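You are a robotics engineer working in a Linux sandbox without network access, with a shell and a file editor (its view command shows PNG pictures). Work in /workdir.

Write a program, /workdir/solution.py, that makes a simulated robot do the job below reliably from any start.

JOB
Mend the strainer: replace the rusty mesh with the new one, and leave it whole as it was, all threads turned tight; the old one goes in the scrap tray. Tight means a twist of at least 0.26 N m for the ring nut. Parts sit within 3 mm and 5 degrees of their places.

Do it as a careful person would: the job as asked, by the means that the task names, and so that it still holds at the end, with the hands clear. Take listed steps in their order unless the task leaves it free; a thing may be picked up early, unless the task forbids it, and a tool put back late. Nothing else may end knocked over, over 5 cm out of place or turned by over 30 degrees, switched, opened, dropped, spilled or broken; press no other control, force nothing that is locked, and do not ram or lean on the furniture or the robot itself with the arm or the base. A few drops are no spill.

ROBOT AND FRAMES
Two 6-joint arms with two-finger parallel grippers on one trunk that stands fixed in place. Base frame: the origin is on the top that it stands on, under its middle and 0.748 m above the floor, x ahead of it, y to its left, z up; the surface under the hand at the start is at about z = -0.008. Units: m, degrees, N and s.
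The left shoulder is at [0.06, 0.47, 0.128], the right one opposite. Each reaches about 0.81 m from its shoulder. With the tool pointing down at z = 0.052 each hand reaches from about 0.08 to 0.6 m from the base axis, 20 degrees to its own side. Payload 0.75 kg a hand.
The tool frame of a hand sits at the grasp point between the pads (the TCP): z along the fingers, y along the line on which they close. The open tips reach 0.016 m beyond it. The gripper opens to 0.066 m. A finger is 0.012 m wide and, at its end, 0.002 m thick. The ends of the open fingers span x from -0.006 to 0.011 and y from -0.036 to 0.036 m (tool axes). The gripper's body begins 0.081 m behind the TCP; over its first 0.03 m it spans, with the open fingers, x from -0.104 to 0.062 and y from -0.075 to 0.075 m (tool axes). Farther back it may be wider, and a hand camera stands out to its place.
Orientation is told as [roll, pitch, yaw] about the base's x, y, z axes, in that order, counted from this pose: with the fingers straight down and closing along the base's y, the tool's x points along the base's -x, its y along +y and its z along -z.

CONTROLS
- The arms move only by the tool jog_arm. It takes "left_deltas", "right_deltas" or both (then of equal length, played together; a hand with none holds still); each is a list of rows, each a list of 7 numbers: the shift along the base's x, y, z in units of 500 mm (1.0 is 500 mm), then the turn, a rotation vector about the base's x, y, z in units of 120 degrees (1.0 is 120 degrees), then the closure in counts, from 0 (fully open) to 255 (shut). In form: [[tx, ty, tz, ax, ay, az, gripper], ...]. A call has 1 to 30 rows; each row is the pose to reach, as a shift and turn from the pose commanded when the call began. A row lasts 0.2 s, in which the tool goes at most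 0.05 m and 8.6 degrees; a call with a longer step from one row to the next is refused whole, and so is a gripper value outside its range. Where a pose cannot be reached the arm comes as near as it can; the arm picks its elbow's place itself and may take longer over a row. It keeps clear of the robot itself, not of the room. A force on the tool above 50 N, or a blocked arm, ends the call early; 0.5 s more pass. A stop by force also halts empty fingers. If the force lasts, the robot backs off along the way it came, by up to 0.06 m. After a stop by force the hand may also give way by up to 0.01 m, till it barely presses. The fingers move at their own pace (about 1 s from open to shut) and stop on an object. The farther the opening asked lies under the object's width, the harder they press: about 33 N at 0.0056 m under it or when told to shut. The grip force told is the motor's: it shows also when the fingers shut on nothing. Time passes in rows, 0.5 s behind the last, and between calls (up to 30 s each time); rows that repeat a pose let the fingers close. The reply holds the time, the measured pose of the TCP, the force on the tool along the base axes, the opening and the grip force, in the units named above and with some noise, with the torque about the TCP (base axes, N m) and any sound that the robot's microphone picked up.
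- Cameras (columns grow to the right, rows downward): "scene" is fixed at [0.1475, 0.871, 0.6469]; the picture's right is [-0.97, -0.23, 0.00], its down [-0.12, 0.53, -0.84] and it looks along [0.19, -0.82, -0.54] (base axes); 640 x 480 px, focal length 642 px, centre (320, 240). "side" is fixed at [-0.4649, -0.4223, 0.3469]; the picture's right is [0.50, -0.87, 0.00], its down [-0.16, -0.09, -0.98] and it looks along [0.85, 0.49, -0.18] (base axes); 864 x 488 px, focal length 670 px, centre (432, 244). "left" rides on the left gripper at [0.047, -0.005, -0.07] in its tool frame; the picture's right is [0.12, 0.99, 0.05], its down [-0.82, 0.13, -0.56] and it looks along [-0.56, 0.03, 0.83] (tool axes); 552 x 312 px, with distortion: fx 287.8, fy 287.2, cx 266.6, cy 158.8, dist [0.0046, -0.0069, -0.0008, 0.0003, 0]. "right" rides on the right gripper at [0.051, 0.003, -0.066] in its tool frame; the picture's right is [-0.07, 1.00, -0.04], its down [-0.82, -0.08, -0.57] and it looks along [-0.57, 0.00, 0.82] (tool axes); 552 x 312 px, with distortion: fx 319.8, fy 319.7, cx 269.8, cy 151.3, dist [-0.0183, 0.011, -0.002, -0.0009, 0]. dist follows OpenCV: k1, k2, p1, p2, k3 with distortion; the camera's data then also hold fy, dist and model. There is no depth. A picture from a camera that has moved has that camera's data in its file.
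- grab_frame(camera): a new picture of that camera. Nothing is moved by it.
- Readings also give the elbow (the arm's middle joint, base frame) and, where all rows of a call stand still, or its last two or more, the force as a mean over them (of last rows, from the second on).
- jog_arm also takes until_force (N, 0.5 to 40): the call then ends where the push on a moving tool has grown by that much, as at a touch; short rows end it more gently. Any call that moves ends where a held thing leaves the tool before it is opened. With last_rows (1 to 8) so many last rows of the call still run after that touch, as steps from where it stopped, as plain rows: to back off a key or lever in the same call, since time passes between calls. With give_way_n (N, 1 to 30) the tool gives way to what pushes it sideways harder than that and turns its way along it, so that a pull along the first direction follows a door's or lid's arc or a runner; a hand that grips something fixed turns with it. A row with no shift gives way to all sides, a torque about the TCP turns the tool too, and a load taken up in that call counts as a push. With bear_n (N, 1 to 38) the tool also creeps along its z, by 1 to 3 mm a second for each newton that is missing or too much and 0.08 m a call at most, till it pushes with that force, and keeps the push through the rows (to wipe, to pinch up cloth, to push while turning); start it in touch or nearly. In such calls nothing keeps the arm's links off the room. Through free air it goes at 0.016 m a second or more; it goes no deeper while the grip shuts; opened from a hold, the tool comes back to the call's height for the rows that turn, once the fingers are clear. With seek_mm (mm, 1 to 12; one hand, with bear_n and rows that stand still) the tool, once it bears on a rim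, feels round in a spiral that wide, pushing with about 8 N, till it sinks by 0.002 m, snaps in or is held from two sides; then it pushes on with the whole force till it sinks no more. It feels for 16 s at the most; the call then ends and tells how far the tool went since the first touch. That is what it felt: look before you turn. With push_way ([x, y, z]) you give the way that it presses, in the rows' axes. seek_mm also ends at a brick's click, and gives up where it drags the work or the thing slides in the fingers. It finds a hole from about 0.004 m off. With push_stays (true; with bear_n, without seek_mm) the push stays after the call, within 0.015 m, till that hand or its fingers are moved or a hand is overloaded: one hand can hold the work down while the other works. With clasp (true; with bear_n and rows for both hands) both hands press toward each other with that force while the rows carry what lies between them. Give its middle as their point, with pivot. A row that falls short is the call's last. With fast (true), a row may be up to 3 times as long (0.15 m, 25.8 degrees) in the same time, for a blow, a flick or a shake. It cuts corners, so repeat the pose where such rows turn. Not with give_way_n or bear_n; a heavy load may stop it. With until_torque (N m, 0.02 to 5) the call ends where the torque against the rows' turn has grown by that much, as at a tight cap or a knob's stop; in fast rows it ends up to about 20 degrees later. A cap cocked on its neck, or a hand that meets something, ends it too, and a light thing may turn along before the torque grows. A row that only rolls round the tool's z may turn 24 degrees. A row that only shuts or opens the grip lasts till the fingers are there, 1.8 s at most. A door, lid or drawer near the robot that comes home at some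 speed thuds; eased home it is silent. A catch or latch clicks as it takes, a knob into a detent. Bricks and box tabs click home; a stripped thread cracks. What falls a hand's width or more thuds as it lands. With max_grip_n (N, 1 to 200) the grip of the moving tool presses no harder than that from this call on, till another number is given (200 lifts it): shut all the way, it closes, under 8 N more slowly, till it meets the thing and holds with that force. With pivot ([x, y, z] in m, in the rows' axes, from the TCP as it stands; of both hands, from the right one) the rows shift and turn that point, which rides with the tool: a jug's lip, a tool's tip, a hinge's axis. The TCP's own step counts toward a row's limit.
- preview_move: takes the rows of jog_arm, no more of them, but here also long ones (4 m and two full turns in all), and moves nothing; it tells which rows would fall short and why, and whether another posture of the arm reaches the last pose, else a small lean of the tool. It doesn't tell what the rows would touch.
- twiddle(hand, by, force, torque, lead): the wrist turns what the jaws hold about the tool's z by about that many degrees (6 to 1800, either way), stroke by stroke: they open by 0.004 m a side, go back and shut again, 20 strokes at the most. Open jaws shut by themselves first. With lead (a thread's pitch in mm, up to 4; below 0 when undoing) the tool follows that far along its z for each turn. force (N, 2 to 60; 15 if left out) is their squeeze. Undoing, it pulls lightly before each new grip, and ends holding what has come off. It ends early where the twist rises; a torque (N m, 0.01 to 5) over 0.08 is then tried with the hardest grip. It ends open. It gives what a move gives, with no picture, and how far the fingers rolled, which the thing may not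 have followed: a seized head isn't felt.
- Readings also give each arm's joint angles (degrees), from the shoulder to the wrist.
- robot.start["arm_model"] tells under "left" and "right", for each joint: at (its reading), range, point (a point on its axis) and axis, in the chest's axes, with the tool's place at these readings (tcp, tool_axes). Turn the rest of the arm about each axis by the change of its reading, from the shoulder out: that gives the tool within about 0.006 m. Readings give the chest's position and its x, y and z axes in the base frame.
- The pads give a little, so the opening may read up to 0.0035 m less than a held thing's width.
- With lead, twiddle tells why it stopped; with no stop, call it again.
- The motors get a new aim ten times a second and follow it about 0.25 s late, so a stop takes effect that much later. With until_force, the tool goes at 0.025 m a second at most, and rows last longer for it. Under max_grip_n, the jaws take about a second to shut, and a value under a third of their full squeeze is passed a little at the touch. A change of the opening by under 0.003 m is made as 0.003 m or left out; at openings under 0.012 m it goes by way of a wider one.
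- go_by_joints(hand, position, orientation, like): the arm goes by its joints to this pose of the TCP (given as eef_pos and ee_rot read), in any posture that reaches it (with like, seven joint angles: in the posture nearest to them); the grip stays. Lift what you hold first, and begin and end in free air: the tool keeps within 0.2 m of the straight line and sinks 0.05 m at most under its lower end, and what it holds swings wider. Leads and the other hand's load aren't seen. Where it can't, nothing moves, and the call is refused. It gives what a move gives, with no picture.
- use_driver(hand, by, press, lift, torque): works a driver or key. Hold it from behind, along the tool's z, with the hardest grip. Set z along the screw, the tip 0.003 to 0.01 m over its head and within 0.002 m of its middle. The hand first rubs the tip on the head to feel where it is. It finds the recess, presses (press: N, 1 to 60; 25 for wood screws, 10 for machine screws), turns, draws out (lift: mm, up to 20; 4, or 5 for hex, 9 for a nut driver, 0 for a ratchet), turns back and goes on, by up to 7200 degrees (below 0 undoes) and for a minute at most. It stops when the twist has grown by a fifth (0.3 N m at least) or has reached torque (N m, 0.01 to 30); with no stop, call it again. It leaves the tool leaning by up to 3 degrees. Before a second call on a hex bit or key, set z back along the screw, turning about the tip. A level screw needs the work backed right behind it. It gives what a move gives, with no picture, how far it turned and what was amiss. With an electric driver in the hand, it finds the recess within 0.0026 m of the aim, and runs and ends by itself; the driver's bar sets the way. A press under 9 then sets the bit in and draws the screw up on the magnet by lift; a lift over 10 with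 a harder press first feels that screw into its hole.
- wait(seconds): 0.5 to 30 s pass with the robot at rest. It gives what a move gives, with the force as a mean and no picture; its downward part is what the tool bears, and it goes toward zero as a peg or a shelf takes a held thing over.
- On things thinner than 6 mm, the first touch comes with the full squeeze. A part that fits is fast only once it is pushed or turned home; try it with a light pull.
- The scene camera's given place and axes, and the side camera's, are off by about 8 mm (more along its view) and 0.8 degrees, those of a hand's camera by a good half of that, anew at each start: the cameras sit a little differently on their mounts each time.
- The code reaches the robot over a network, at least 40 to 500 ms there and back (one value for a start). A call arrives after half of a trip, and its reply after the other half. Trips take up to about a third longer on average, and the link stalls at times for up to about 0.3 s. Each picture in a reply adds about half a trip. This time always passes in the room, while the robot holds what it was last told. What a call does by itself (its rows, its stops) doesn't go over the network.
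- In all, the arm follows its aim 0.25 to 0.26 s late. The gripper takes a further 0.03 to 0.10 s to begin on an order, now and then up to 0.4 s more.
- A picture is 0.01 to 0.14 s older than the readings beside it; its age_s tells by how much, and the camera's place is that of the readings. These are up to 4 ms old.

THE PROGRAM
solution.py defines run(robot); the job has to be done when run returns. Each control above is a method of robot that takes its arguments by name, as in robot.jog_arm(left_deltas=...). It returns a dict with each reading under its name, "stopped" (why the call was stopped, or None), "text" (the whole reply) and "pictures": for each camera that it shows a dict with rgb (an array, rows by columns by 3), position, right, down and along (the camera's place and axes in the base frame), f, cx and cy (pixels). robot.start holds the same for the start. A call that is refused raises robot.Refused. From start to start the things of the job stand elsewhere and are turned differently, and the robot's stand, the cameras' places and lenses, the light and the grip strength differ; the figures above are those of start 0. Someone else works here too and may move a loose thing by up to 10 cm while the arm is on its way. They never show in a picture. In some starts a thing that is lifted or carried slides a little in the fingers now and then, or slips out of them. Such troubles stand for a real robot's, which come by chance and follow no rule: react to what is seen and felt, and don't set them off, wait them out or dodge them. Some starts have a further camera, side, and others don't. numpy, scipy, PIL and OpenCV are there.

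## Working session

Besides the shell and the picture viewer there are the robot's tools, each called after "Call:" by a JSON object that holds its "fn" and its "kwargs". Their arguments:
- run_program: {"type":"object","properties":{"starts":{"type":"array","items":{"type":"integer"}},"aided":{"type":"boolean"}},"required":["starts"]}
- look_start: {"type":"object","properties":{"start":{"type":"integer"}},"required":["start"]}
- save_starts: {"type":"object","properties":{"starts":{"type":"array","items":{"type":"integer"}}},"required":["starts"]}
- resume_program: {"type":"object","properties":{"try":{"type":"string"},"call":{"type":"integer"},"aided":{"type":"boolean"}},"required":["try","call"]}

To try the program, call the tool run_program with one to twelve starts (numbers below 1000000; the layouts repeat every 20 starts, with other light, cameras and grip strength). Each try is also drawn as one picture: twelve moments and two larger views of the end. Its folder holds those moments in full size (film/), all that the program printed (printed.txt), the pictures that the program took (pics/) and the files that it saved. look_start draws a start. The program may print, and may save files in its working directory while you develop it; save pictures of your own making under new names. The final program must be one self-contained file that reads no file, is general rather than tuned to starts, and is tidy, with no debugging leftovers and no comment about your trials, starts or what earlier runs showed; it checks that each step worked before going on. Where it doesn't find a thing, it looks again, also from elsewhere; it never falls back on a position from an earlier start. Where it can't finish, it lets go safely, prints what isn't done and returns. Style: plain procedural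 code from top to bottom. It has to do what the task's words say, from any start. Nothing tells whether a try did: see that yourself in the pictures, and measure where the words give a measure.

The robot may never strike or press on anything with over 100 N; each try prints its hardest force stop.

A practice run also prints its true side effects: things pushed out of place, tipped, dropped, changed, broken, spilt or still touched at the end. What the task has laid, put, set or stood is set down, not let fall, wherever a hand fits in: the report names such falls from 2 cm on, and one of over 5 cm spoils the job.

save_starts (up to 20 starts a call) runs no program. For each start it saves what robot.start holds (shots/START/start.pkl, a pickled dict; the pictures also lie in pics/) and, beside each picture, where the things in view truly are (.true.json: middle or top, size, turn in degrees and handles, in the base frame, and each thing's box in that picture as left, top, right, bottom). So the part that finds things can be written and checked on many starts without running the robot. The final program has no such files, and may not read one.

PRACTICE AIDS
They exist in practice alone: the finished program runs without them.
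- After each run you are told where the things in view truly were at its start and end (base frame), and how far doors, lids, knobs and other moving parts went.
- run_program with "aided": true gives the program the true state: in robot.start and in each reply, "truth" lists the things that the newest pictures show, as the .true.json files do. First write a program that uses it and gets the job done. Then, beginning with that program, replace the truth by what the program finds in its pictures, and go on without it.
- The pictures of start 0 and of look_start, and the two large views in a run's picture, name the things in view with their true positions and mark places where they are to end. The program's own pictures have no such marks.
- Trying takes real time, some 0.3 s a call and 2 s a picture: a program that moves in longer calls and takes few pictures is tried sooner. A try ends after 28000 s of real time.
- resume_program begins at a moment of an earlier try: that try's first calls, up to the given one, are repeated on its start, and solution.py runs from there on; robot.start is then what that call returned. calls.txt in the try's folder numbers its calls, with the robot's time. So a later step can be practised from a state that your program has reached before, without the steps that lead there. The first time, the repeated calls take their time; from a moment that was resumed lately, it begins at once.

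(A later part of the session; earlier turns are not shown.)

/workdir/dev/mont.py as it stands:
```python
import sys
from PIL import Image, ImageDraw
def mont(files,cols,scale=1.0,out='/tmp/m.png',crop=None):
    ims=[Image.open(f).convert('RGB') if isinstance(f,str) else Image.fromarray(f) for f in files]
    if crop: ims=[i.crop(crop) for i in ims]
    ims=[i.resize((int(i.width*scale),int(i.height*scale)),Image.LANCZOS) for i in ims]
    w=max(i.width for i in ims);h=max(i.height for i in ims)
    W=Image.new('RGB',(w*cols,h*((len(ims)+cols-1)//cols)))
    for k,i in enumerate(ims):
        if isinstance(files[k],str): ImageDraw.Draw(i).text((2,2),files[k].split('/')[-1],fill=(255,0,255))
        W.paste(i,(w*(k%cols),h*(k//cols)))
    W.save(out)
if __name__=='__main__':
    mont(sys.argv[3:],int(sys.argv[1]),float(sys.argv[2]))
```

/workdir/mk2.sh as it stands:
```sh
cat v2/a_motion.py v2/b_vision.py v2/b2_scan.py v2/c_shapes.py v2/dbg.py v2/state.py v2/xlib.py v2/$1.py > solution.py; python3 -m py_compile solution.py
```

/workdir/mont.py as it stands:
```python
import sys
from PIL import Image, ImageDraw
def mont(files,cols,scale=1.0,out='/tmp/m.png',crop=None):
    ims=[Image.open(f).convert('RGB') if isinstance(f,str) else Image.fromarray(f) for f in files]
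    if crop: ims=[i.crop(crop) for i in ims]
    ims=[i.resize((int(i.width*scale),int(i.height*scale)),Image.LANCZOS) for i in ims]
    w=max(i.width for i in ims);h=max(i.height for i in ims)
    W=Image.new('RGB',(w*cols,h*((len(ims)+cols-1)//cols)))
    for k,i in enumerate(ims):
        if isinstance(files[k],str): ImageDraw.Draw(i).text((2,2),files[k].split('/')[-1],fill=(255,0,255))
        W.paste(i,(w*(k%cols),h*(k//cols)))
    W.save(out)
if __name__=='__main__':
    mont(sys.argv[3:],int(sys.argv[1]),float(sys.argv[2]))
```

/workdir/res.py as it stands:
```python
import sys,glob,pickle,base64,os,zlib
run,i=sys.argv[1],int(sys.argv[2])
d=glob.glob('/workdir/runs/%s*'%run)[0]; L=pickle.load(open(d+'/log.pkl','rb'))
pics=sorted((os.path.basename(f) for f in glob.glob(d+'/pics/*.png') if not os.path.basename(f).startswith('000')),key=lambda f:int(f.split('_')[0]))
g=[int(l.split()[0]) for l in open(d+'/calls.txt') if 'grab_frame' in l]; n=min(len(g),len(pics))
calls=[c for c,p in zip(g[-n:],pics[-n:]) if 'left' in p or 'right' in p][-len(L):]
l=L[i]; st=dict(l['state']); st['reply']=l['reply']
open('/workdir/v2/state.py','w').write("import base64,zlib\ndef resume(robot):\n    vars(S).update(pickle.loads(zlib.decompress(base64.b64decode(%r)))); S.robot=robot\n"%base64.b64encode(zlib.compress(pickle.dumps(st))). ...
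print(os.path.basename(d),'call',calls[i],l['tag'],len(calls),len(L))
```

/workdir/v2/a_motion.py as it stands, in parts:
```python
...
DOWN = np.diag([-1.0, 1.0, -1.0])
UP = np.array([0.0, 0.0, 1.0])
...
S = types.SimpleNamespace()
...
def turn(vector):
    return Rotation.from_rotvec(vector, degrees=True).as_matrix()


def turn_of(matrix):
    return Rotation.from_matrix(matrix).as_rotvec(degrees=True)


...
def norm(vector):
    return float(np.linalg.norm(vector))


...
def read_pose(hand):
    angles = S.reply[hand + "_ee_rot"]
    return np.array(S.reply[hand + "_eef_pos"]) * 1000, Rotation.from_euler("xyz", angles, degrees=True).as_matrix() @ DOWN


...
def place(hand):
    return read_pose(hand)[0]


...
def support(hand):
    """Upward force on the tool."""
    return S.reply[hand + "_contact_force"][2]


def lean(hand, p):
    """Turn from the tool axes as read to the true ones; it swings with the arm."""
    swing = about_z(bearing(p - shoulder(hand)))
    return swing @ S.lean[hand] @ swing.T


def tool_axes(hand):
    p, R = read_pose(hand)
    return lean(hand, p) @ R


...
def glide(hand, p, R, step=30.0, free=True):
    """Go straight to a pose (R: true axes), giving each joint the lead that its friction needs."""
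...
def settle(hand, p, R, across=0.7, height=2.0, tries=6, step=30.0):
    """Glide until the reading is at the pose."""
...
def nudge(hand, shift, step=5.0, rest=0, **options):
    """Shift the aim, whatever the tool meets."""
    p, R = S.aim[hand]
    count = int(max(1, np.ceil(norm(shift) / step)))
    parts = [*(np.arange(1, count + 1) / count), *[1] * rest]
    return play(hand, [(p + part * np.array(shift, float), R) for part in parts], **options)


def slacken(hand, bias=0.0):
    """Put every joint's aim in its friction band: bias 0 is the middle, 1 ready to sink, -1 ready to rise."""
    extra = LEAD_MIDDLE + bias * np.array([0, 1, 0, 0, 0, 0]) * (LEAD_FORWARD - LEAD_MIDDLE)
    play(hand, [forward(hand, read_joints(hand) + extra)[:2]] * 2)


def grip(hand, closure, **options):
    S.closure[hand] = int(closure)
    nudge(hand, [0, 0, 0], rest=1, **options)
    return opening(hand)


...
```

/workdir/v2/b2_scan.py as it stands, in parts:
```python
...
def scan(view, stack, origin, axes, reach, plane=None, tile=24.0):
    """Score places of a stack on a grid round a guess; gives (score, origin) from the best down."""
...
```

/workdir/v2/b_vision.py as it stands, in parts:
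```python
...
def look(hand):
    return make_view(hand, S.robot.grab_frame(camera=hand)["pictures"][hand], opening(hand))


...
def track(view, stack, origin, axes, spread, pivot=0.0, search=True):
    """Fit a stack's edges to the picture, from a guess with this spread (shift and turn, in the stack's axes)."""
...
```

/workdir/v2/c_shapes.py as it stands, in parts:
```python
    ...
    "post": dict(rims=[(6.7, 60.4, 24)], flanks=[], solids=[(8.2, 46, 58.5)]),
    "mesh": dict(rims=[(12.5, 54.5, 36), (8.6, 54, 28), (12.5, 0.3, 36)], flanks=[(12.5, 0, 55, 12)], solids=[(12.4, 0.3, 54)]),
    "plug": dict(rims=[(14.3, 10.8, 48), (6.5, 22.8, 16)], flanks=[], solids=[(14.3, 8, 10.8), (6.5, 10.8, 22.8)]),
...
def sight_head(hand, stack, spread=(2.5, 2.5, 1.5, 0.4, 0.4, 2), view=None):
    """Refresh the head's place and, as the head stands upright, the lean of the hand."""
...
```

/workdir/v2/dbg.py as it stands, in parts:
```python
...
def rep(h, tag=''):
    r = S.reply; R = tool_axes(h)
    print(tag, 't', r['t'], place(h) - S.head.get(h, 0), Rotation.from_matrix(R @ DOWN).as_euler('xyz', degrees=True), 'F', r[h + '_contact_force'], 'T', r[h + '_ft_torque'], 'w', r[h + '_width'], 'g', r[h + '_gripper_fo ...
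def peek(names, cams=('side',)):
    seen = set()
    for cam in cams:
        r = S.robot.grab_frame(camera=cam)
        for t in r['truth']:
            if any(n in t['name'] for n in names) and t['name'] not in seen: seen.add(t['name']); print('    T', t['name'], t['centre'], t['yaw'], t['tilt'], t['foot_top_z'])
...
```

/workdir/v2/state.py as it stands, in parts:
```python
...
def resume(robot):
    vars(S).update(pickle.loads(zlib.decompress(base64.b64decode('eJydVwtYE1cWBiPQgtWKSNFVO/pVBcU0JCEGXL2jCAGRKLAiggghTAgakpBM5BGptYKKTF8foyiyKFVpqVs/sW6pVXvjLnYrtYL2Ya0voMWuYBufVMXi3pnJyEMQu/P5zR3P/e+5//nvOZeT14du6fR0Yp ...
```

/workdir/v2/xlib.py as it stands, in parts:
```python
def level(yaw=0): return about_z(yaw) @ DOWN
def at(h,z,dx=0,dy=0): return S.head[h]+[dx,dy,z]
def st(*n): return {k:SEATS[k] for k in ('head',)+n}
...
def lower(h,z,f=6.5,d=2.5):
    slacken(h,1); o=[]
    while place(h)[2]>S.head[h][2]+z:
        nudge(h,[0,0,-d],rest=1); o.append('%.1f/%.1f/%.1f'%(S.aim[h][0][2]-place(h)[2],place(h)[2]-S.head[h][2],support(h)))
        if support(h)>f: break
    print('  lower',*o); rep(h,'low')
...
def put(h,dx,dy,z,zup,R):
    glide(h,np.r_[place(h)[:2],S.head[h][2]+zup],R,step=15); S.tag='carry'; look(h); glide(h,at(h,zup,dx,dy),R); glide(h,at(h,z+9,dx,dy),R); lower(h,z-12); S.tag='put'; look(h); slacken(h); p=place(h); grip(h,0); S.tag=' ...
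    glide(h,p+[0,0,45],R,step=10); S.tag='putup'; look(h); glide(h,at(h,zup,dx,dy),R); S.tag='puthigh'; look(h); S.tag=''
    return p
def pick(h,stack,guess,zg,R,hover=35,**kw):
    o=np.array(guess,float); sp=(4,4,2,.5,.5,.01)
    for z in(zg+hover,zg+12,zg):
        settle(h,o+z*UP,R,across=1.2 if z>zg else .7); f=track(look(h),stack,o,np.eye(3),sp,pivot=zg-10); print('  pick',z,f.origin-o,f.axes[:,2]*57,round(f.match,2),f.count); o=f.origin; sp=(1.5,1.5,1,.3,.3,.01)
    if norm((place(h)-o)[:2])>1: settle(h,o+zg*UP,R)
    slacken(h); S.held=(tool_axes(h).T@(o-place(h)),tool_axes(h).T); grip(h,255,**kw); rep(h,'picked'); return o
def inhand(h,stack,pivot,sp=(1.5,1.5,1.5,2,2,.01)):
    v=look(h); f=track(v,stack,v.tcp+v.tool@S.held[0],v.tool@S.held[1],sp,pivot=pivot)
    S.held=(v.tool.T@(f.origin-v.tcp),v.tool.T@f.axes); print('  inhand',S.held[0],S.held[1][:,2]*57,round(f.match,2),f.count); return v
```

View /tmp/m.png

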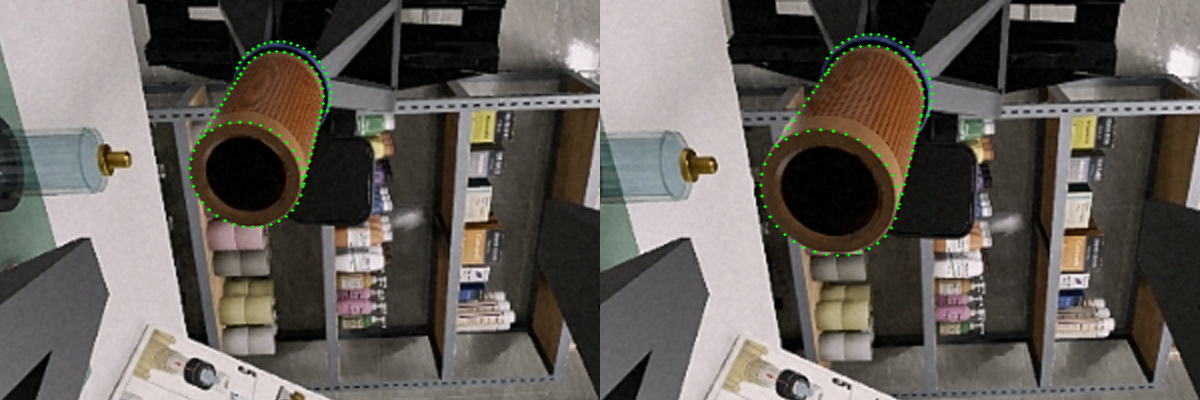

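```bash
cd /workdir; python3 - <<'EOF'
s=open('v2/c_shapes.py').read()
s=s.replace('(8.6, 54, 28), (12.5, 0.3, 36)], flanks=[(12.5, 0, 55, 12)], solids=[(12.4, 0.3, 54)]','(8.6, 54, 28), (12.5, 0.4, 36), (8.6, 1, 28)], flanks=[(12.5, 0, 55, 12)], solids=[(12.4, 1, 54)]')
open('v2/c_shapes.py','w').write(s)
EOF
python3 res.py 016 2
cat > v2/x4.py <<'EOF'
def main(robot):
    resume(robot); V=level(); h='right'
    RL=turn([-90,0,0])@DOWN; RR=turn([90,0,0])@DOWN
    pl,Rl=read_pose('left'); o=pl+75*Rl[:,2]; A=Rl@DOWN; K={'mesh':0,'plug':47}
    v=look(h); c=scan(v,K,o,A,40); f=track(v,K,c[0][1],A,(2,2,8,5,5,.01))
    for d in (-12,5,14):
        z=f.axes[:,2]; R=turn(np.degrees(np.cross(RR[:,2],z)))@RR
        settle(h,f.origin+d*z,R,across=1.5,height=1.5,tries=3); v=look(h); f=track(v,K,f.origin,f.axes,(2,2,3,2,2,.01)); print(d,v.tool.T@(f.origin-v.tcp),v.tool.T@f.axes[:,2]*57,f.match,f.count)
    slacken(h); slacken('left'); rep('left'); rep(h); grip(h,255); rep('left'); rep(h,'gripped'); look(h); peek(['plug','rusty'])
    for k in range(12):
        nudge(h,-3*z,rest=1); rep(h); rep('left','      L')
        if S.reply.get('heard') or S.reply['stopped']: break
    look(h); peek(['plug','rusty'])
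    glide(h,place(h)-30*z,R,step=10); rep(h); rep('left'); look(h); look('left'); peek(['plug','rusty'])
    glide(h,np.array([220,-200,215.]),V); rep(h); glide('left',np.array([230,150,200.]),V); rep('left'); S.tag='after'; look('left'); look(h); peek(['plug','rusty'])
EOF
sh mk2.sh x4
```

```text
016_start0 call 284 hand 3 3
```

Call:
{"fn": "resume_program", "kwargs": {"try": "016_start0", "call": 284, "aided": true}}

```text
start 0: the program ran to its end; ended at 386 s after 37 calls; force stops 0; side effects: wf worn is still touched; wf swirl is still touched; picture: runs/017_start0/film.png
truly, at the start (base frame, m): new mesh middle [0.179, -0.057, 0.028], turned 170.0 degrees; swirl plug middle [0.251, 0.028, 0.104], turned -91.0 degrees; strainer bowl middle [0.251, 0.028, 0.098], turned -91.0 degrees; ring nut middle [0.251, 0.028, 0.057], turned -91.0 degrees; drain knob middle [0.251, 0.028, 0.142], turned -91.0 degrees; rusty mesh middle [0.251, 0.028, 0.074], turned -91.0 degrees; scrap top [0.351, -0.157, 0.004], turned 83.0 degrees; strainer head middle [0.251, 0.028, 0.03], turned -91.0 degrees; strainer board middle [0.312, 0.033, -0.004], turned -95.0 degrees; scrap tray middle [0.351, -0.157, 0.011], turned 83.0 degrees; teal t-shirt middle [0.581, -0.168, 0.024], its own corners (two of the hem, then the upper outer ends) [[0.66, -0.171, -0.006], [0.587, -0.172, -0.006], [0.541, -0.065, -0.007], [0.628, -0.249, -0.007]], the middle of its top edge [0.499, -0.137, -0.003], 20% lying open; strainer leaflet middle [0.627, 0.222, 0.125], turned -100.0 degrees
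truly, at the end (base frame, m): new mesh middle [0.179, -0.057, 0.028], turned 170.0 degrees; swirl plug middle [0.224, 0.14, 0.183], turned -84.0 degrees; strainer bowl middle [0.264, 0.206, 0.048], turned -89.0 degrees; ring nut middle [0.264, 0.206, 0.01], turned 176.0 degrees; drain knob middle [0.358, 0.199, 0.008], turned -91.0 degrees; rusty mesh middle [0.217, -0.193, 0.204], turned 83.0 degrees; scrap top [0.351, -0.157, 0.004], turned 83.0 degrees; strainer head middle [0.251, 0.031, 0.03], turned -89.0 degrees; strainer board middle [0.312, 0.033, -0.004], turned -95.0 degrees; scrap tray middle [0.351, -0.157, 0.011], turned 83.0 degrees; teal t-shirt middle [0.581, -0.168, 0.024], its own corners (two of the hem, then the upper outer ends) [[0.66, -0.171, -0.006], [0.587, -0.172, -0.006], [0.541, -0.065, -0.007], [0.628, -0.249, -0.007]], the middle of its top edge [0.499, -0.137, -0.003], 20% lying open; strainer leaflet middle [0.627, 0.222, 0.125], turned -100.0 degrees; folded teal t-shirt middle [0.517, -0.446, 0.028], turned 85.0 degrees; folded teal t-shirt middle [0.516, -0.441, 0.006], turned 84.0 degrees; linen tray middle [0.517, -0.443, -0.002], turned 85.0 degrees
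1, 0.02, -0.07] w 0.0236 g 32.6  
      L t 364.1 [-67.8   9.8 212.7] [-89.9  -0.3  -0.1] F [-0.1, -0.1, -0.2] T [0.01, -0.02, 0.01] w 0.0136 g 33.6  
 t 365.3 [175.7 -25.1 188.1] [95.5  1.   0.5] F [0.8, 2.9, -0.2] T [-0.08, 0.06, -0.08] w 0.0236 g 32.9  
      L t 365.3 [-67.8   9.8 212.7] [-89.9  -0.3  -0.1] F [-0.2, 0.6, -0.5] T [0.03, 0.03, 0.01] w 0.0136 g 33.5  
 t 366.4 [176.1 -28.6 187.3] [95.4  1.   0.5] F [0.4, 4.4, -0.3] T [-0.12, 0.02, -0.06] w 0.0236 g 33.0  
      L t 366.4 [-67.8   9.8 212.7] [-89.9  -0.3  -0.1] F [0.6, 0.3, 0.1] T [0.09, -0.03, -0.01] w 0.0136 g 33.7  
 t 367.7 [176.2 -31.9 188.5] [95.5  0.8  0.5] F [1.7, 4.9, 0.5] T [-0.11, 0.02, -0.02] w 0.0236 g 32.4  
      L t 367.7 [-67.8   9.8 212.7] [-89.9  -0.3  -0.1] F [-0.8, -0.4, 0.1] T [0.06, -0.02, 0.01] w 0.0136 g 33.1  
 t 368.9 [176.5 -35.1 188.1] [95.4  0.8  0.5] F [1.4, 4.4, 0.1] T [-0.12, -0.02, -0.07] w 0.0236 g 32.8  
      L t 368.9 [-67.8   9.8 212.7] [-89.9  -0.3  -0.1] F [0.8, -0.4, -0.3] T [0.06, -0.02, 0.02] w 0.0136 g 33.0  
 t 370.1 [176.5 -37.2 187.6] [95.4  0.8  0.5] F [0.7, 3.4, 0.2] T [-0.14, 0.03, -0.07] w 0.0236 g 32.7  
      L t 370.1 [-67.8   9.8 212.7] [-89.9  -0.3  -0.1] F [0.9, 0.3, 0.0] T [0.05, -0.02, 0.06] w 0.0136 g 32.9  
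 t 371.2 [177.9 -40.4 187.4] [95.4  0.7  0.5] F [0.8, 4.1, -0.5] T [-0.13, 0.02, -0.04] w 0.0236 g 32.8  
      L t 371.2 [-67.8   9.8 212.7] [-89.9  -0.3  -0.1] F [0.3, -0.2, -0.1] T [0.06, -0.03, 0.0] w 0.0136 g 32.6  
 t 372.4 [177.3 -44.1 188.4] [95.5  0.7  0.5] F [1.8, 3.8, -0.6] T [-0.16, 0.0, -0.06] w 0.0236 g 33.5  
      L t 372.4 [-67.8   9.8 212.7] [-89.9  -0.3  -0.1] F [0.8, 1.0, -0.6] T [0.04, 0.0, -0.03] w 0.0136 g 32.9  
    T swirl plug [0.173, 0.035, 0.2] -43.0 83 [0.183, 0.218]
    T rusty mesh [0.175, -0.029, 0.186] -32.0 85 [0.17, 0.202]
 t 374.8 [178.1 -73.9 185.2] [96.2  0.4  0.1] F [1.5, 3.8, 0.4] T [-0.14, 0.01, -0.04] w 0.0236 g 32.8  
 t 374.8 [-67.8   9.8 212.7] [-89.9  -0.3  -0.1] F [-1.1, -0.2, -0.3] T [0.05, -0.01, -0.01] w 0.0136 g 33.2  
    T swirl plug [0.173, 0.035, 0.2] -43.0 83 [0.183, 0.218]
    T rusty mesh [0.176, -0.059, 0.183] -37.0 85 [0.166, 0.199]
 t 380.5 [ 221.1 -199.   216. ] [ 0.6 -0.4 -0.4] F [-1.1, -2.6, -2.7] T [0.11, 0.0, -0.01] w 0.0236 g 32.7  
 t 384.5 [-28.3 105.7 199.5] [-0.4 -0.2  0.4] F [-1.4, 3.1, -2.2] T [-0.11, 0.01, 0.02] w 0.0136 g 33.0  
    T swirl plug [0.224, 0.14, 0.183] -84.0 2 [0.172, 0.195]
    T rusty mesh [0.217, -0.193, 0.204] 83.0 178 [0.176, 0.232]
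```

```bash
cd /workdir; head -22 runs/017_start0/printed.txt; rm -f /tmp/m.png; ls runs/017_start0/pics/*.png; python3 mont.py 3 1.0 $(ls runs/017_start0/pics/*right.png runs/017_start0/pics/*left.png | sort)
```

```text
-12 [-0.6 -1.4 10.7] [ 0.2  0.1 57. ] 0.703125 128
5 [-1.2  0.4 -3.3] [ 0.8  0.3 57. ] 0.5859375 128
14 [  0.2   1.2 -15.5] [-0.5 -0.4 57. ] 0.6220472440944882 127
 t 355.5 [-67.6  10.1 212.7] [-89.9  -0.2  -0.1] F [-0.4, -0.4, -0.5] T [0.06, -0.01, -0.04] w 0.0136 g 33.2  
 t 355.5 [174.5 -10.9 199. ] [96.3  0.4  0.7] F [-0.9, -1.2, 0.8] T [-0.13, 0.0, -0.03] w 0.066 g 0.1  
 t 357.3 [-67.5  10.1 212.7] [-89.9  -0.2  -0. ] F [-0.9, -0.8, -0.6] T [0.04, -0.03, -0.03] w 0.0136 g 32.9  
gripped t 357.3 [175.7 -11.  199.4] [96.3  0.7  0.4] F [0.2, -0.8, -0.4] T [-0.03, 0.03, -0.02] w 0.0236 g 33.2  
    T swirl plug [0.173, 0.035, 0.201] -44.0 83 [0.183, 0.218]
    T rusty mesh [0.173, 0.004, 0.198] -37.0 84 [0.181, 0.214]
 t 359.3 [174.8 -11.7 199.5] [96.4  0.6  0.7] F [1.9, 7.6, 1.4] T [-0.05, 0.01, -0.05] w 0.0236 g 32.6  
      L t 359.3 [-68.7   9.7 213. ] [-89.9  -0.2  -0.2] F [-0.9, -5.5, -1.2] T [0.01, 0.01, 0.02] w 0.0136 g 32.5  
 t 360.5 [175.  -13.7 198.4] [96.5  0.6  0.8] F [0.6, 7.9, 1.5] T [-0.03, 0.04, -0.05] w 0.0236 g 32.6  
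      L t 360.5 [-68.7   9.7 213. ] [-89.9  -0.2  -0.2] F [-0.2, -3.3, -1.9] T [-0.04, 0.02, 0.0] w 0.0136 g 33.0  
 t 361.8 [176.1 -17.1 197.1] [96.4  0.6  0.6] F [0.2, 2.0, 0.5] T [0.02, -0.01, 0.0] w 0.0236 g 32.8  
      L t 361.8 [-68.    9.7 212.7] [-89.9  -0.3  -0.1] F [0.3, 0.3, -1.7] T [-0.03, 0.0, 0.03] w 0.0136 g 32.8  
 t 362.9 [175.8 -19.8 193.2] [95.9  0.8  0.6] F [0.8, 2.8, 0.6] T [-0.14, 0.01, -0.03] w 0.0236 g 32.9  
      L t 362.9 [-67.8   9.8 212.7] [-89.9  -0.3  -0.1] F [0.4, -1.1, -0.4] T [0.04, -0.05, 0.02] w 0.0136 g 32.7  
 t 364.1 [175.6 -22.5 190.6] [95.7  0.9  0.5] F [0.6, 2.6, 0.8] T [-0.11, 0.02, -0.07] w 0.0236 g 32.6  
      L t 364.1 [-67.8   9.8 212.7] [-89.9  -0.3  -0.1] F [-0.1, -0.1, -0.2] T [0.01, -0.02, 0.01] w 0.0136 g 33.6  
 t 365.3 [175.7 -25.1 188.1] [95.5  1.   0.5] F [0.8, 2.9, -0.2] T [-0.08, 0.06, -0.08] w 0.0236 g 32.9  
      L t 365.3 [-67.8   9.8 212.7] [-89.9  -0.3  -0.1] F [-0.2, 0.6, -0.5] T [0.03, 0.03, 0.01] w 0.0136 g 33.5  
 t 366.4 [176.1 -28.6 187.3] [95.4  1.   0.5] F [0.4, 4.4, -0.3] T [-0.12, 0.02, -0.06] w 0.0236 g 33.0  
runs/017_start0/pics/331_right.png
runs/017_start0/pics/332_right.png
runs/017_start0/pics/335_right.png
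runs/017_start0/pics/338_right.png
runs/017_start0/pics/340_right.png
runs/017_start0/pics/344_right.png
runs/017_start0/pics/345_side.png
runs/017_start0/pics/359_right.png
runs/017_start0/pics/360_side.png
runs/017_start0/pics/362_right.png
runs/017_start0/pics/363_left.png
runs/017_start0/pics/364_side.png
runs/017_start0/pics/368_left.png
runs/017_start0/pics/369_right.png
runs/017_start0/pics/370_side.png
```

View /tmp/m.png

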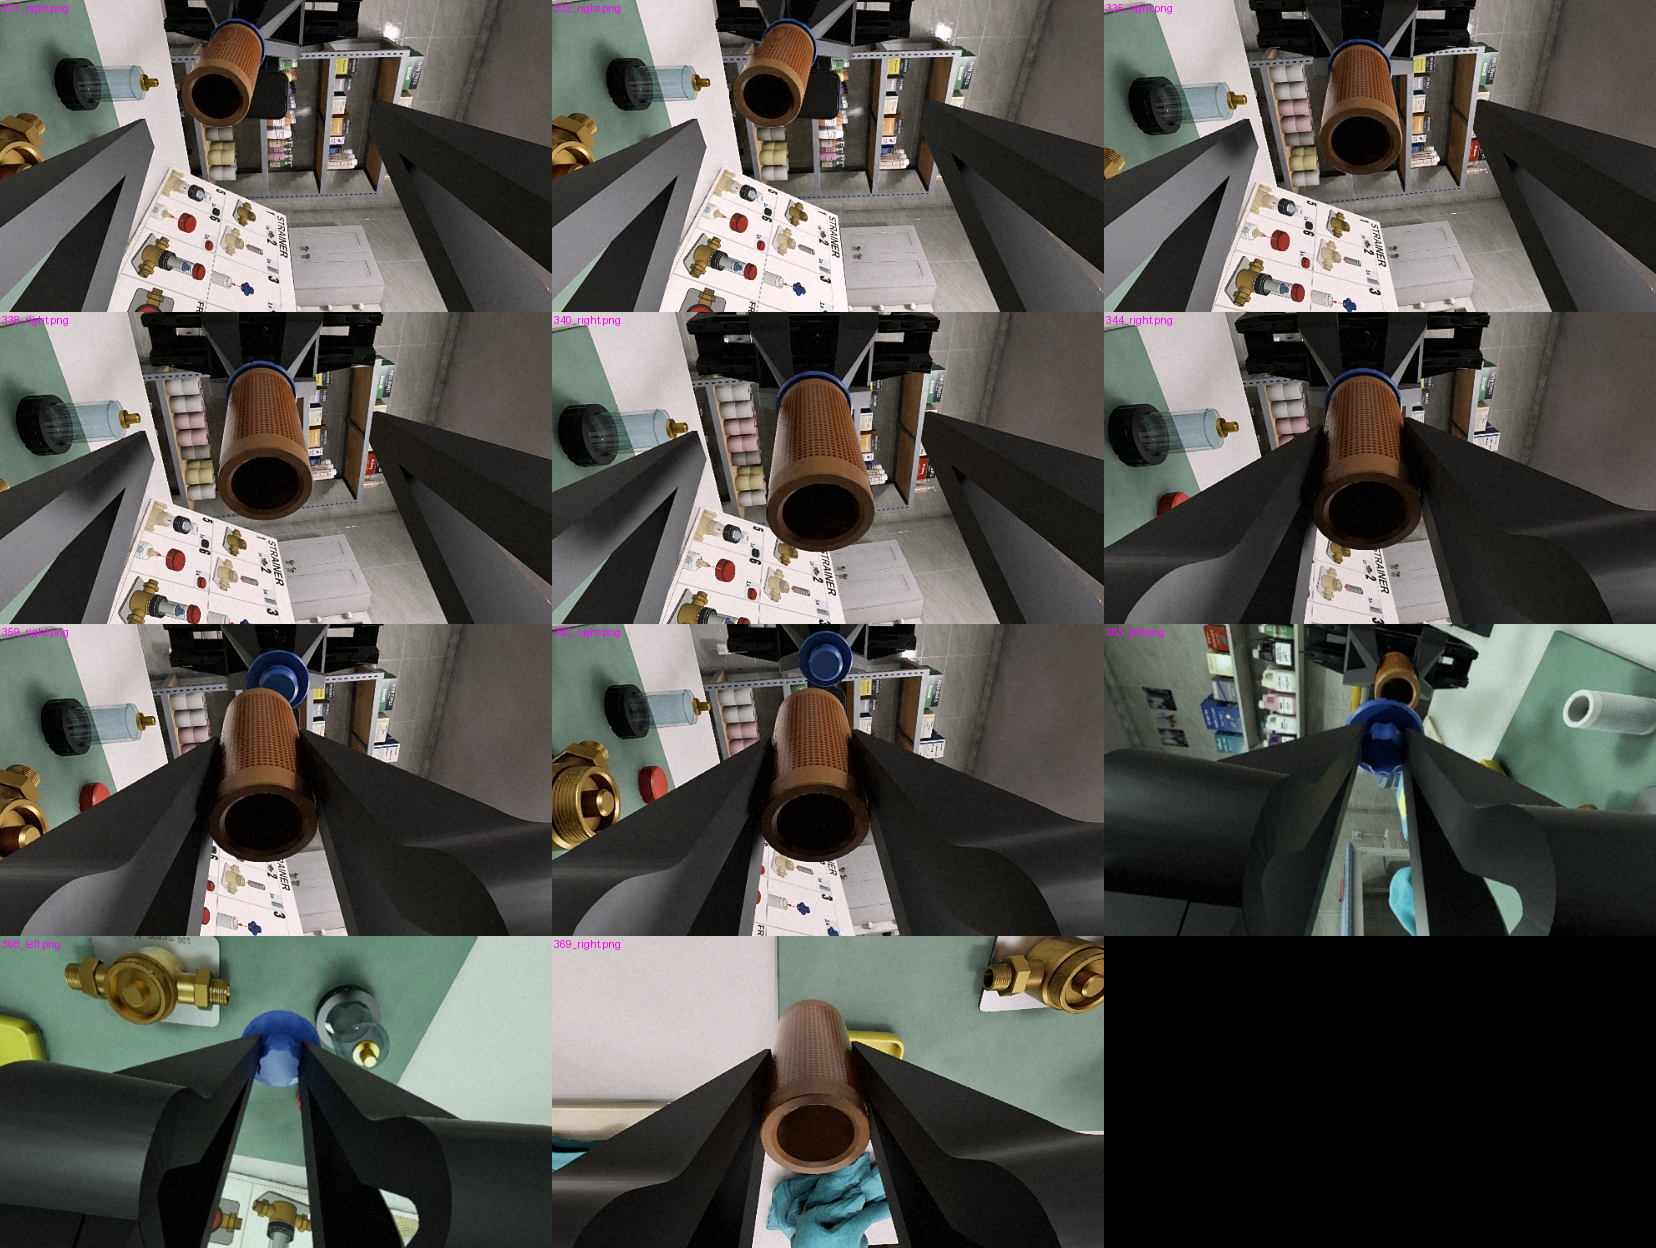

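```bash
cd /workdir; python3 res.py 017 -1
cat >> v2/xlib.py <<'EOF'
def held_pose(h,v=None):
    p,R=place(h),tool_axes(h); return p+R@S.held[0],R@S.held[1]
def over(h,stack,seen,foot,pivot,V,n=3,tol=.6):
    for i in range(n+1):
        R=turn(np.degrees(np.cross(V@S.held[1][:,2],UP)))@V
        settle(h,at(h,foot)-R@S.held[0],R,across=tol,tries=4)
        v=inhand(h,stack,pivot,(.7,.7,.7,1,1,.01)); f=sight_head(h,seen,view=v); o,A=held_pose(h); e=o-at(h,foot); print('   over',foot,e,A[:,2]*57,round(f.match,2),f.count,turn_of(S.lean[h]))
        if norm(e[:2])<tol+.1 and abs(e[2])<2.5: break
def sink(h,foot,f=8,d=2.):
    slacken(h,1); o=[]
    for k in range(40):
        nudge(h,[0,0,-d],rest=1); e=held_pose(h)[0]-S.head[h]; o.append('%.1f,%.1f,%.1f/%.0f%s'%(*e,support(h),S.reply.get('heard','')))
        if support(h)>f or e[2]<foot or S.reply['stopped']: break
    print('  sink',*o); rep(h,'sunk')
EOF
cat > v2/x5.py <<'EOF'
def main(robot):
    resume(robot); V=level(); h='right'
    S.head[h]=np.array([251,31,0.]); S.tag='tray'
    glide(h,[300,-170,130],V); look(h); glide(h,[351,-160,100],V); look(h); glide(h,[351,-160,62],V); lower(h,25); peek(['rusty']); slacken(h); p=place(h); grip(h,60); glide(h,p+[0,0,50],V,step=10); look(h); peek(['rusty'])
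    glide(h,[280,-290,220],V); grip(h,0)
    h='left'; S.tag=''
    pp=put(h,60,105,27,150,V); peek(['plug'],('scene',))
    glide(h,at(h,150,-30),V); sight_head(h,st('neck','post'))
    g=at(h,0,179-251,-57-31); S.tag='new'; glide(h,g+[-20,0,120],V); v=look(h); c=scan(v,{'mesh':0},g,np.eye(3),40); print([(round(s,2),p-g) for s,p in c[:3]])
    grip(h,70); pick(h,{'mesh':0},c[0][1],43,V); inhand(h,{'mesh':0},43)
    glide(h,place(h)+[0,0,75],V,step=10); inhand(h,{'mesh':0},43); peek(['new'])
    S.tag='fitmesh'; over(h,{'mesh':0},st('neck'),72,43,V,1,1.5); over(h,{'mesh':0},st('neck'),65,43,V); peek(['new','head'])
    sink(h,40,8); inhand(h,{'mesh':0},43); peek(['new','head']); slacken(h); p=place(h); grip(h,70); glide(h,p+[0,0,45],V,step=10); S.tag='meshon'; look(h); peek(['new','head'])
    glide(h,at(h,150),V); glide(h,np.r_[pp[:2],150],V); S.tag='pickplug'; pick(h,{'plug':0},np.r_[pp[:2],S.head[h][2]],28.5,V); inhand(h,{'plug':0},15)
    glide(h,place(h)+[0,0,125],V,step=20); inhand(h,{'plug':0},15); peek(['plug'],('scene',))
    S.tag='fitplug'; over(h,{'plug':0},st('neck','mesh'),112,15,V,1,1.5); over(h,{'plug':0},st('neck','mesh'),105,15,V); peek(['new','head','plug'])
    sink(h,85,22); inhand(h,{'plug':0},15); peek(['new','head','plug']); slacken(h); p=place(h); grip(h,70); glide(h,p+[0,0,35],V,step=10); S.tag='plugon'; look(h); peek(['new','head','plug'])
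    look(h)
EOF
sh mk2.sh x5
```

```text
017_start0 call 320 after 10 10
```

```bash
cd /workdir; ls runs | tail -3; tail -5 runs/017_start0/calls.txt; tail -16 solution.py | cut -c1-150
```

```text
015_start0
016_start0
017_start0
317 380.5 s jog_arm
318 384.5 s jog_arm
319 384.8 s grab_frame
320 385.2 s grab_frame
321 385.6 s grab_frame
    S.head[h]=np.array([251,31,0.]); S.tag='tray'
    glide(h,[300,-170,130],V); look(h); glide(h,[351,-160,100],V); look(h); glide(h,[351,-160,62],V); lower(h,25); peek(['rusty']); slacken(h); p=plac
    glide(h,[280,-290,220],V); grip(h,0)
    h='left'; S.tag=''
    pp=put(h,60,105,27,150,V); peek(['plug'],('scene',))
    glide(h,at(h,150,-30),V); sight_head(h,st('neck','post'))
    g=at(h,0,179-251,-57-31); S.tag='new'; glide(h,g+[-20,0,120],V); v=look(h); c=scan(v,{'mesh':0},g,np.eye(3),40); print([(round(s,2),p-g) for s,p i
    grip(h,70); pick(h,{'mesh':0},c[0][1],43,V); inhand(h,{'mesh':0},43)
    glide(h,place(h)+[0,0,75],V,step=10); inhand(h,{'mesh':0},43); peek(['new'])
    S.tag='fitmesh'; over(h,{'mesh':0},st('neck'),72,43,V,1,1.5); over(h,{'mesh':0},st('neck'),65,43,V); peek(['new','head'])
    sink(h,40,8); inhand(h,{'mesh':0},43); peek(['new','head']); slacken(h); p=place(h); grip(h,70); glide(h,p+[0,0,45],V,step=10); S.tag='meshon'; lo
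    glide(h,at(h,150),V); glide(h,np.r_[pp[:2],150],V); S.tag='pickplug'; pick(h,{'plug':0},np.r_[pp[:2],S.head[h][2]],28.5,V); inhand(h,{'plug':0},15
    glide(h,place(h)+[0,0,125],V,step=20); inhand(h,{'plug':0},15); peek(['plug'],('scene',))
    S.tag='fitplug'; over(h,{'plug':0},st('neck','mesh'),112,15,V,1,1.5); over(h,{'plug':0},st('neck','mesh'),105,15,V); peek(['new','head','plug'])
    sink(h,85,22); inhand(h,{'plug':0},15); peek(['new','head','plug']); slacken(h); p=place(h); grip(h,70); glide(h,p+[0,0,35],V,step=10); S.tag='plu
    look(h)
```

Call:
{"fn": "resume_program", "kwargs": {"try": "017_start0", "call": 320, "aided": true}}

```text
start 0: the program ran to its end; ended at 556 s after 156 calls; force stops 0; side effects: none; picture: runs/018_start0/film.png
truly, at the start (base frame, m): new mesh middle [0.179, -0.057, 0.028], turned 170.0 degrees; swirl plug middle [0.251, 0.028, 0.104], turned -91.0 degrees; strainer bowl middle [0.251, 0.028, 0.098], turned -91.0 degrees; ring nut middle [0.251, 0.028, 0.057], turned -91.0 degrees; drain knob middle [0.251, 0.028, 0.142], turned -91.0 degrees; rusty mesh middle [0.251, 0.028, 0.074], turned -91.0 degrees; scrap top [0.351, -0.157, 0.004], turned 83.0 degrees; strainer head middle [0.251, 0.028, 0.03], turned -91.0 degrees; strainer board middle [0.312, 0.033, -0.004], turned -95.0 degrees; scrap tray middle [0.351, -0.157, 0.011], turned 83.0 degrees; teal t-shirt middle [0.581, -0.168, 0.024], its own corners (two of the hem, then the upper outer ends) [[0.66, -0.171, -0.006], [0.587, -0.172, -0.006], [0.541, -0.065, -0.007], [0.628, -0.249, -0.007]], the middle of its top edge [0.499, -0.137, -0.003], 20% lying open; strainer leaflet middle [0.627, 0.222, 0.125], turned -100.0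 degrees
truly, at the end (base frame, m): new mesh middle [0.252, 0.031, 0.074], turned 165.0 degrees; swirl plug middle [0.252, 0.03, 0.104], turned -83.0 degrees; strainer bowl middle [0.264, 0.206, 0.048], turned -89.0 degrees; ring nut middle [0.264, 0.205, 0.01], turned 176.0 degrees; drain knob middle [0.358, 0.199, 0.008], turned -91.0 degrees; rusty mesh middle [0.352, -0.152, 0.032], turned 82.0 degrees; scrap top [0.351, -0.157, 0.004], turned 83.0 degrees; strainer head middle [0.251, 0.031, 0.03], turned -89.0 degrees; strainer board middle [0.312, 0.033, -0.004], turned -95.0 degrees; scrap tray middle [0.351, -0.157, 0.011], turned 83.0 degrees; folded teal t-shirt middle [0.517, -0.446, 0.028], turned 85.0 degrees; folded teal t-shirt middle [0.516, -0.441, 0.006], turned 84.0 degrees; linen tray middle [0.517, -0.443, -0.002], turned 85.0 degrees; teal t-shirt middle [0.581, -0.168, 0.024], its own corners (two of the hem, then the upper outer ends) [[0.66, -0.171, -0.006], [0.587, -0.172, -0.006], [0.541, -0.065, -0.007], [0.628, -0.249, -0.007]], the middle of its top edge [0.499, -0.137, -0.003], 20% lying open; strainer leaflet middle [0.627, 0.222, 0.125], turned -100.0 degrees
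  0.7   0.2 -57. ] 0.85 66
   over 65 [-0.1  0.4 -2.7] [ 0.2 -0.3 57. ] 0.62 267 [ 1.7 -3.8  0. ]
  inhand [-1.3 -0.2 38.9] [  0.8   0.2 -57. ] 0.85 66
   over 65 [0.1 0.1 0.3] [-0.1  0.1 57. ] 0.61 269 [ 1.7 -3.7  0. ]
    T new mesh [0.252, 0.032, 0.091] 170.0 1 [0.064, 0.119]
    T strainer head [0.251, 0.031, 0.03] -89.0 0 [0.0, 0.06]
  sink 0.3,0.5,64.8/0 0.9,-0.3,64.8/1 1.6,-1.1,64.2/2 1.7,-1.4,61.5/2 1.7,-1.5,61.5/3 1.8,-1.8,60.7/5 1.9,-1.2,59.0/11
sunk t 489.9 [ 0.9 -0.7 98. ] [-0.5  0.4  0. ] F [0.4, -0.5, 11.1] T [0.3, 0.07, 0.02] w 0.0232 g 33.0  
  inhand [ 0.6  0.4 38.7] [ -2.6  -0.9 -56.9] 0.83 69
    T new mesh [0.254, 0.03, 0.085] 168.0 4 [0.057, 0.113]
    T strainer head [0.251, 0.031, 0.03] -89.0 0 [0.0, 0.06]
    T new mesh [0.252, 0.031, 0.074] 165.0 0 [0.046, 0.101]
    T strainer head [0.251, 0.031, 0.03] -89.0 0 [0.0, 0.06]
  pick 63.5 [ 1.1  0.  -7.3] [-0.2 -0.1 57. ] 0.91 64
  pick 40.5 [0.5 0.4 1.6] [-0.1 -0.  57. ] 0.8 64
  pick 28.5 [-0.2  0.   0.9] [ 0. -0. 57.] 0.77 64
picked t 519.0 [ 66.  105.3  25.5] [ 0.3  0.5 -0.2] F [-0.1, -0.9, 1.0] T [0.09, 0.05, -0.04] w 0.027 g 32.9  
  inhand [ 2.2 -0.2 26. ] [  0.    0.5 -57. ] 0.74 47
  inhand [ 3.1 -0.6 23.9] [ -0.3   1.8 -57. ] 0.74 47
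    T swirl plug [0.317, 0.141, 0.133] -84.0 1 [0.122, 0.144]
  inhand [ 3.  -0.7 24.1] [ -0.6   2.  -57. ] 0.62 47
   over 112 [-0.7 -0.4 -0.7] [ 0.5 -0.2 57. ] 0.59 347 [ 1.5 -3.6  0. ]
  inhand [ 3.1 -0.8 24. ] [ -0.4   2.3 -57. ] 0.64 47
   over 105 [ 0.1 -0.4  1.4] [-0.   0.2 57. ] 0.6 343 [ 1.4 -3.6  0. ]
    T new mesh [0.252, 0.031, 0.074] 165.0 0 [0.046, 0.101]
    T swirl plug [0.252, 0.031, 0.116] -84.0 2 [0.105, 0.128]
    T strainer head [0.251, 0.031, 0.03] -89.0 0 [0.0, 0.06]
  sink 0.3,-1.1,105.1/2 0.5,-1.4,103.0/2 0.3,-0.6,101.2/1 0.5,-1.4,100.3/9 0.2,-0.9,96.8/8 0.4,-1.4,96.3/11 0.7,-1.2,96.1/10 0.7,-1.4,95.7/9 0.9,-1.8,94.5/16 0.9,-1.9,94.4/18 1.0,-1.9,94.4/18 1.0,-1.9,94.2/19 1.1,-2.0,94.1/21 1.1,-2.1,94.0/22
sunk t 549.5 [  3.8  -1.6 118. ] [ 0.7 -1.  -0.1] F [-0.5, 1.0, 22.1] T [0.27, 0.12, -0.02] w 0.027 g 33.3  
  inhand [ 3.  -0.7 24.3] [ -0.6   2.5 -56.9] 0.73 44
    T new mesh [0.252, 0.03, 0.074] 165.0 1 [0.046, 0.102]
    T swirl plug [0.253, 0.029, 0.104] -83.0 1 [0.093, 0.116]
    T strainer head [0.251, 0.031, 0.03] -89.0 0 [0.0, 0.06]
    T new mesh [0.252, 0.031, 0.074] 165.0 0 [0.046, 0.101]
    T swirl plug [0.252, 0.03, 0.104] -83.0 0 [0.093, 0.115]
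    T strainer head [0.251, 0.031, 0.03] -89.0 0 [0.0, 0.06]
```

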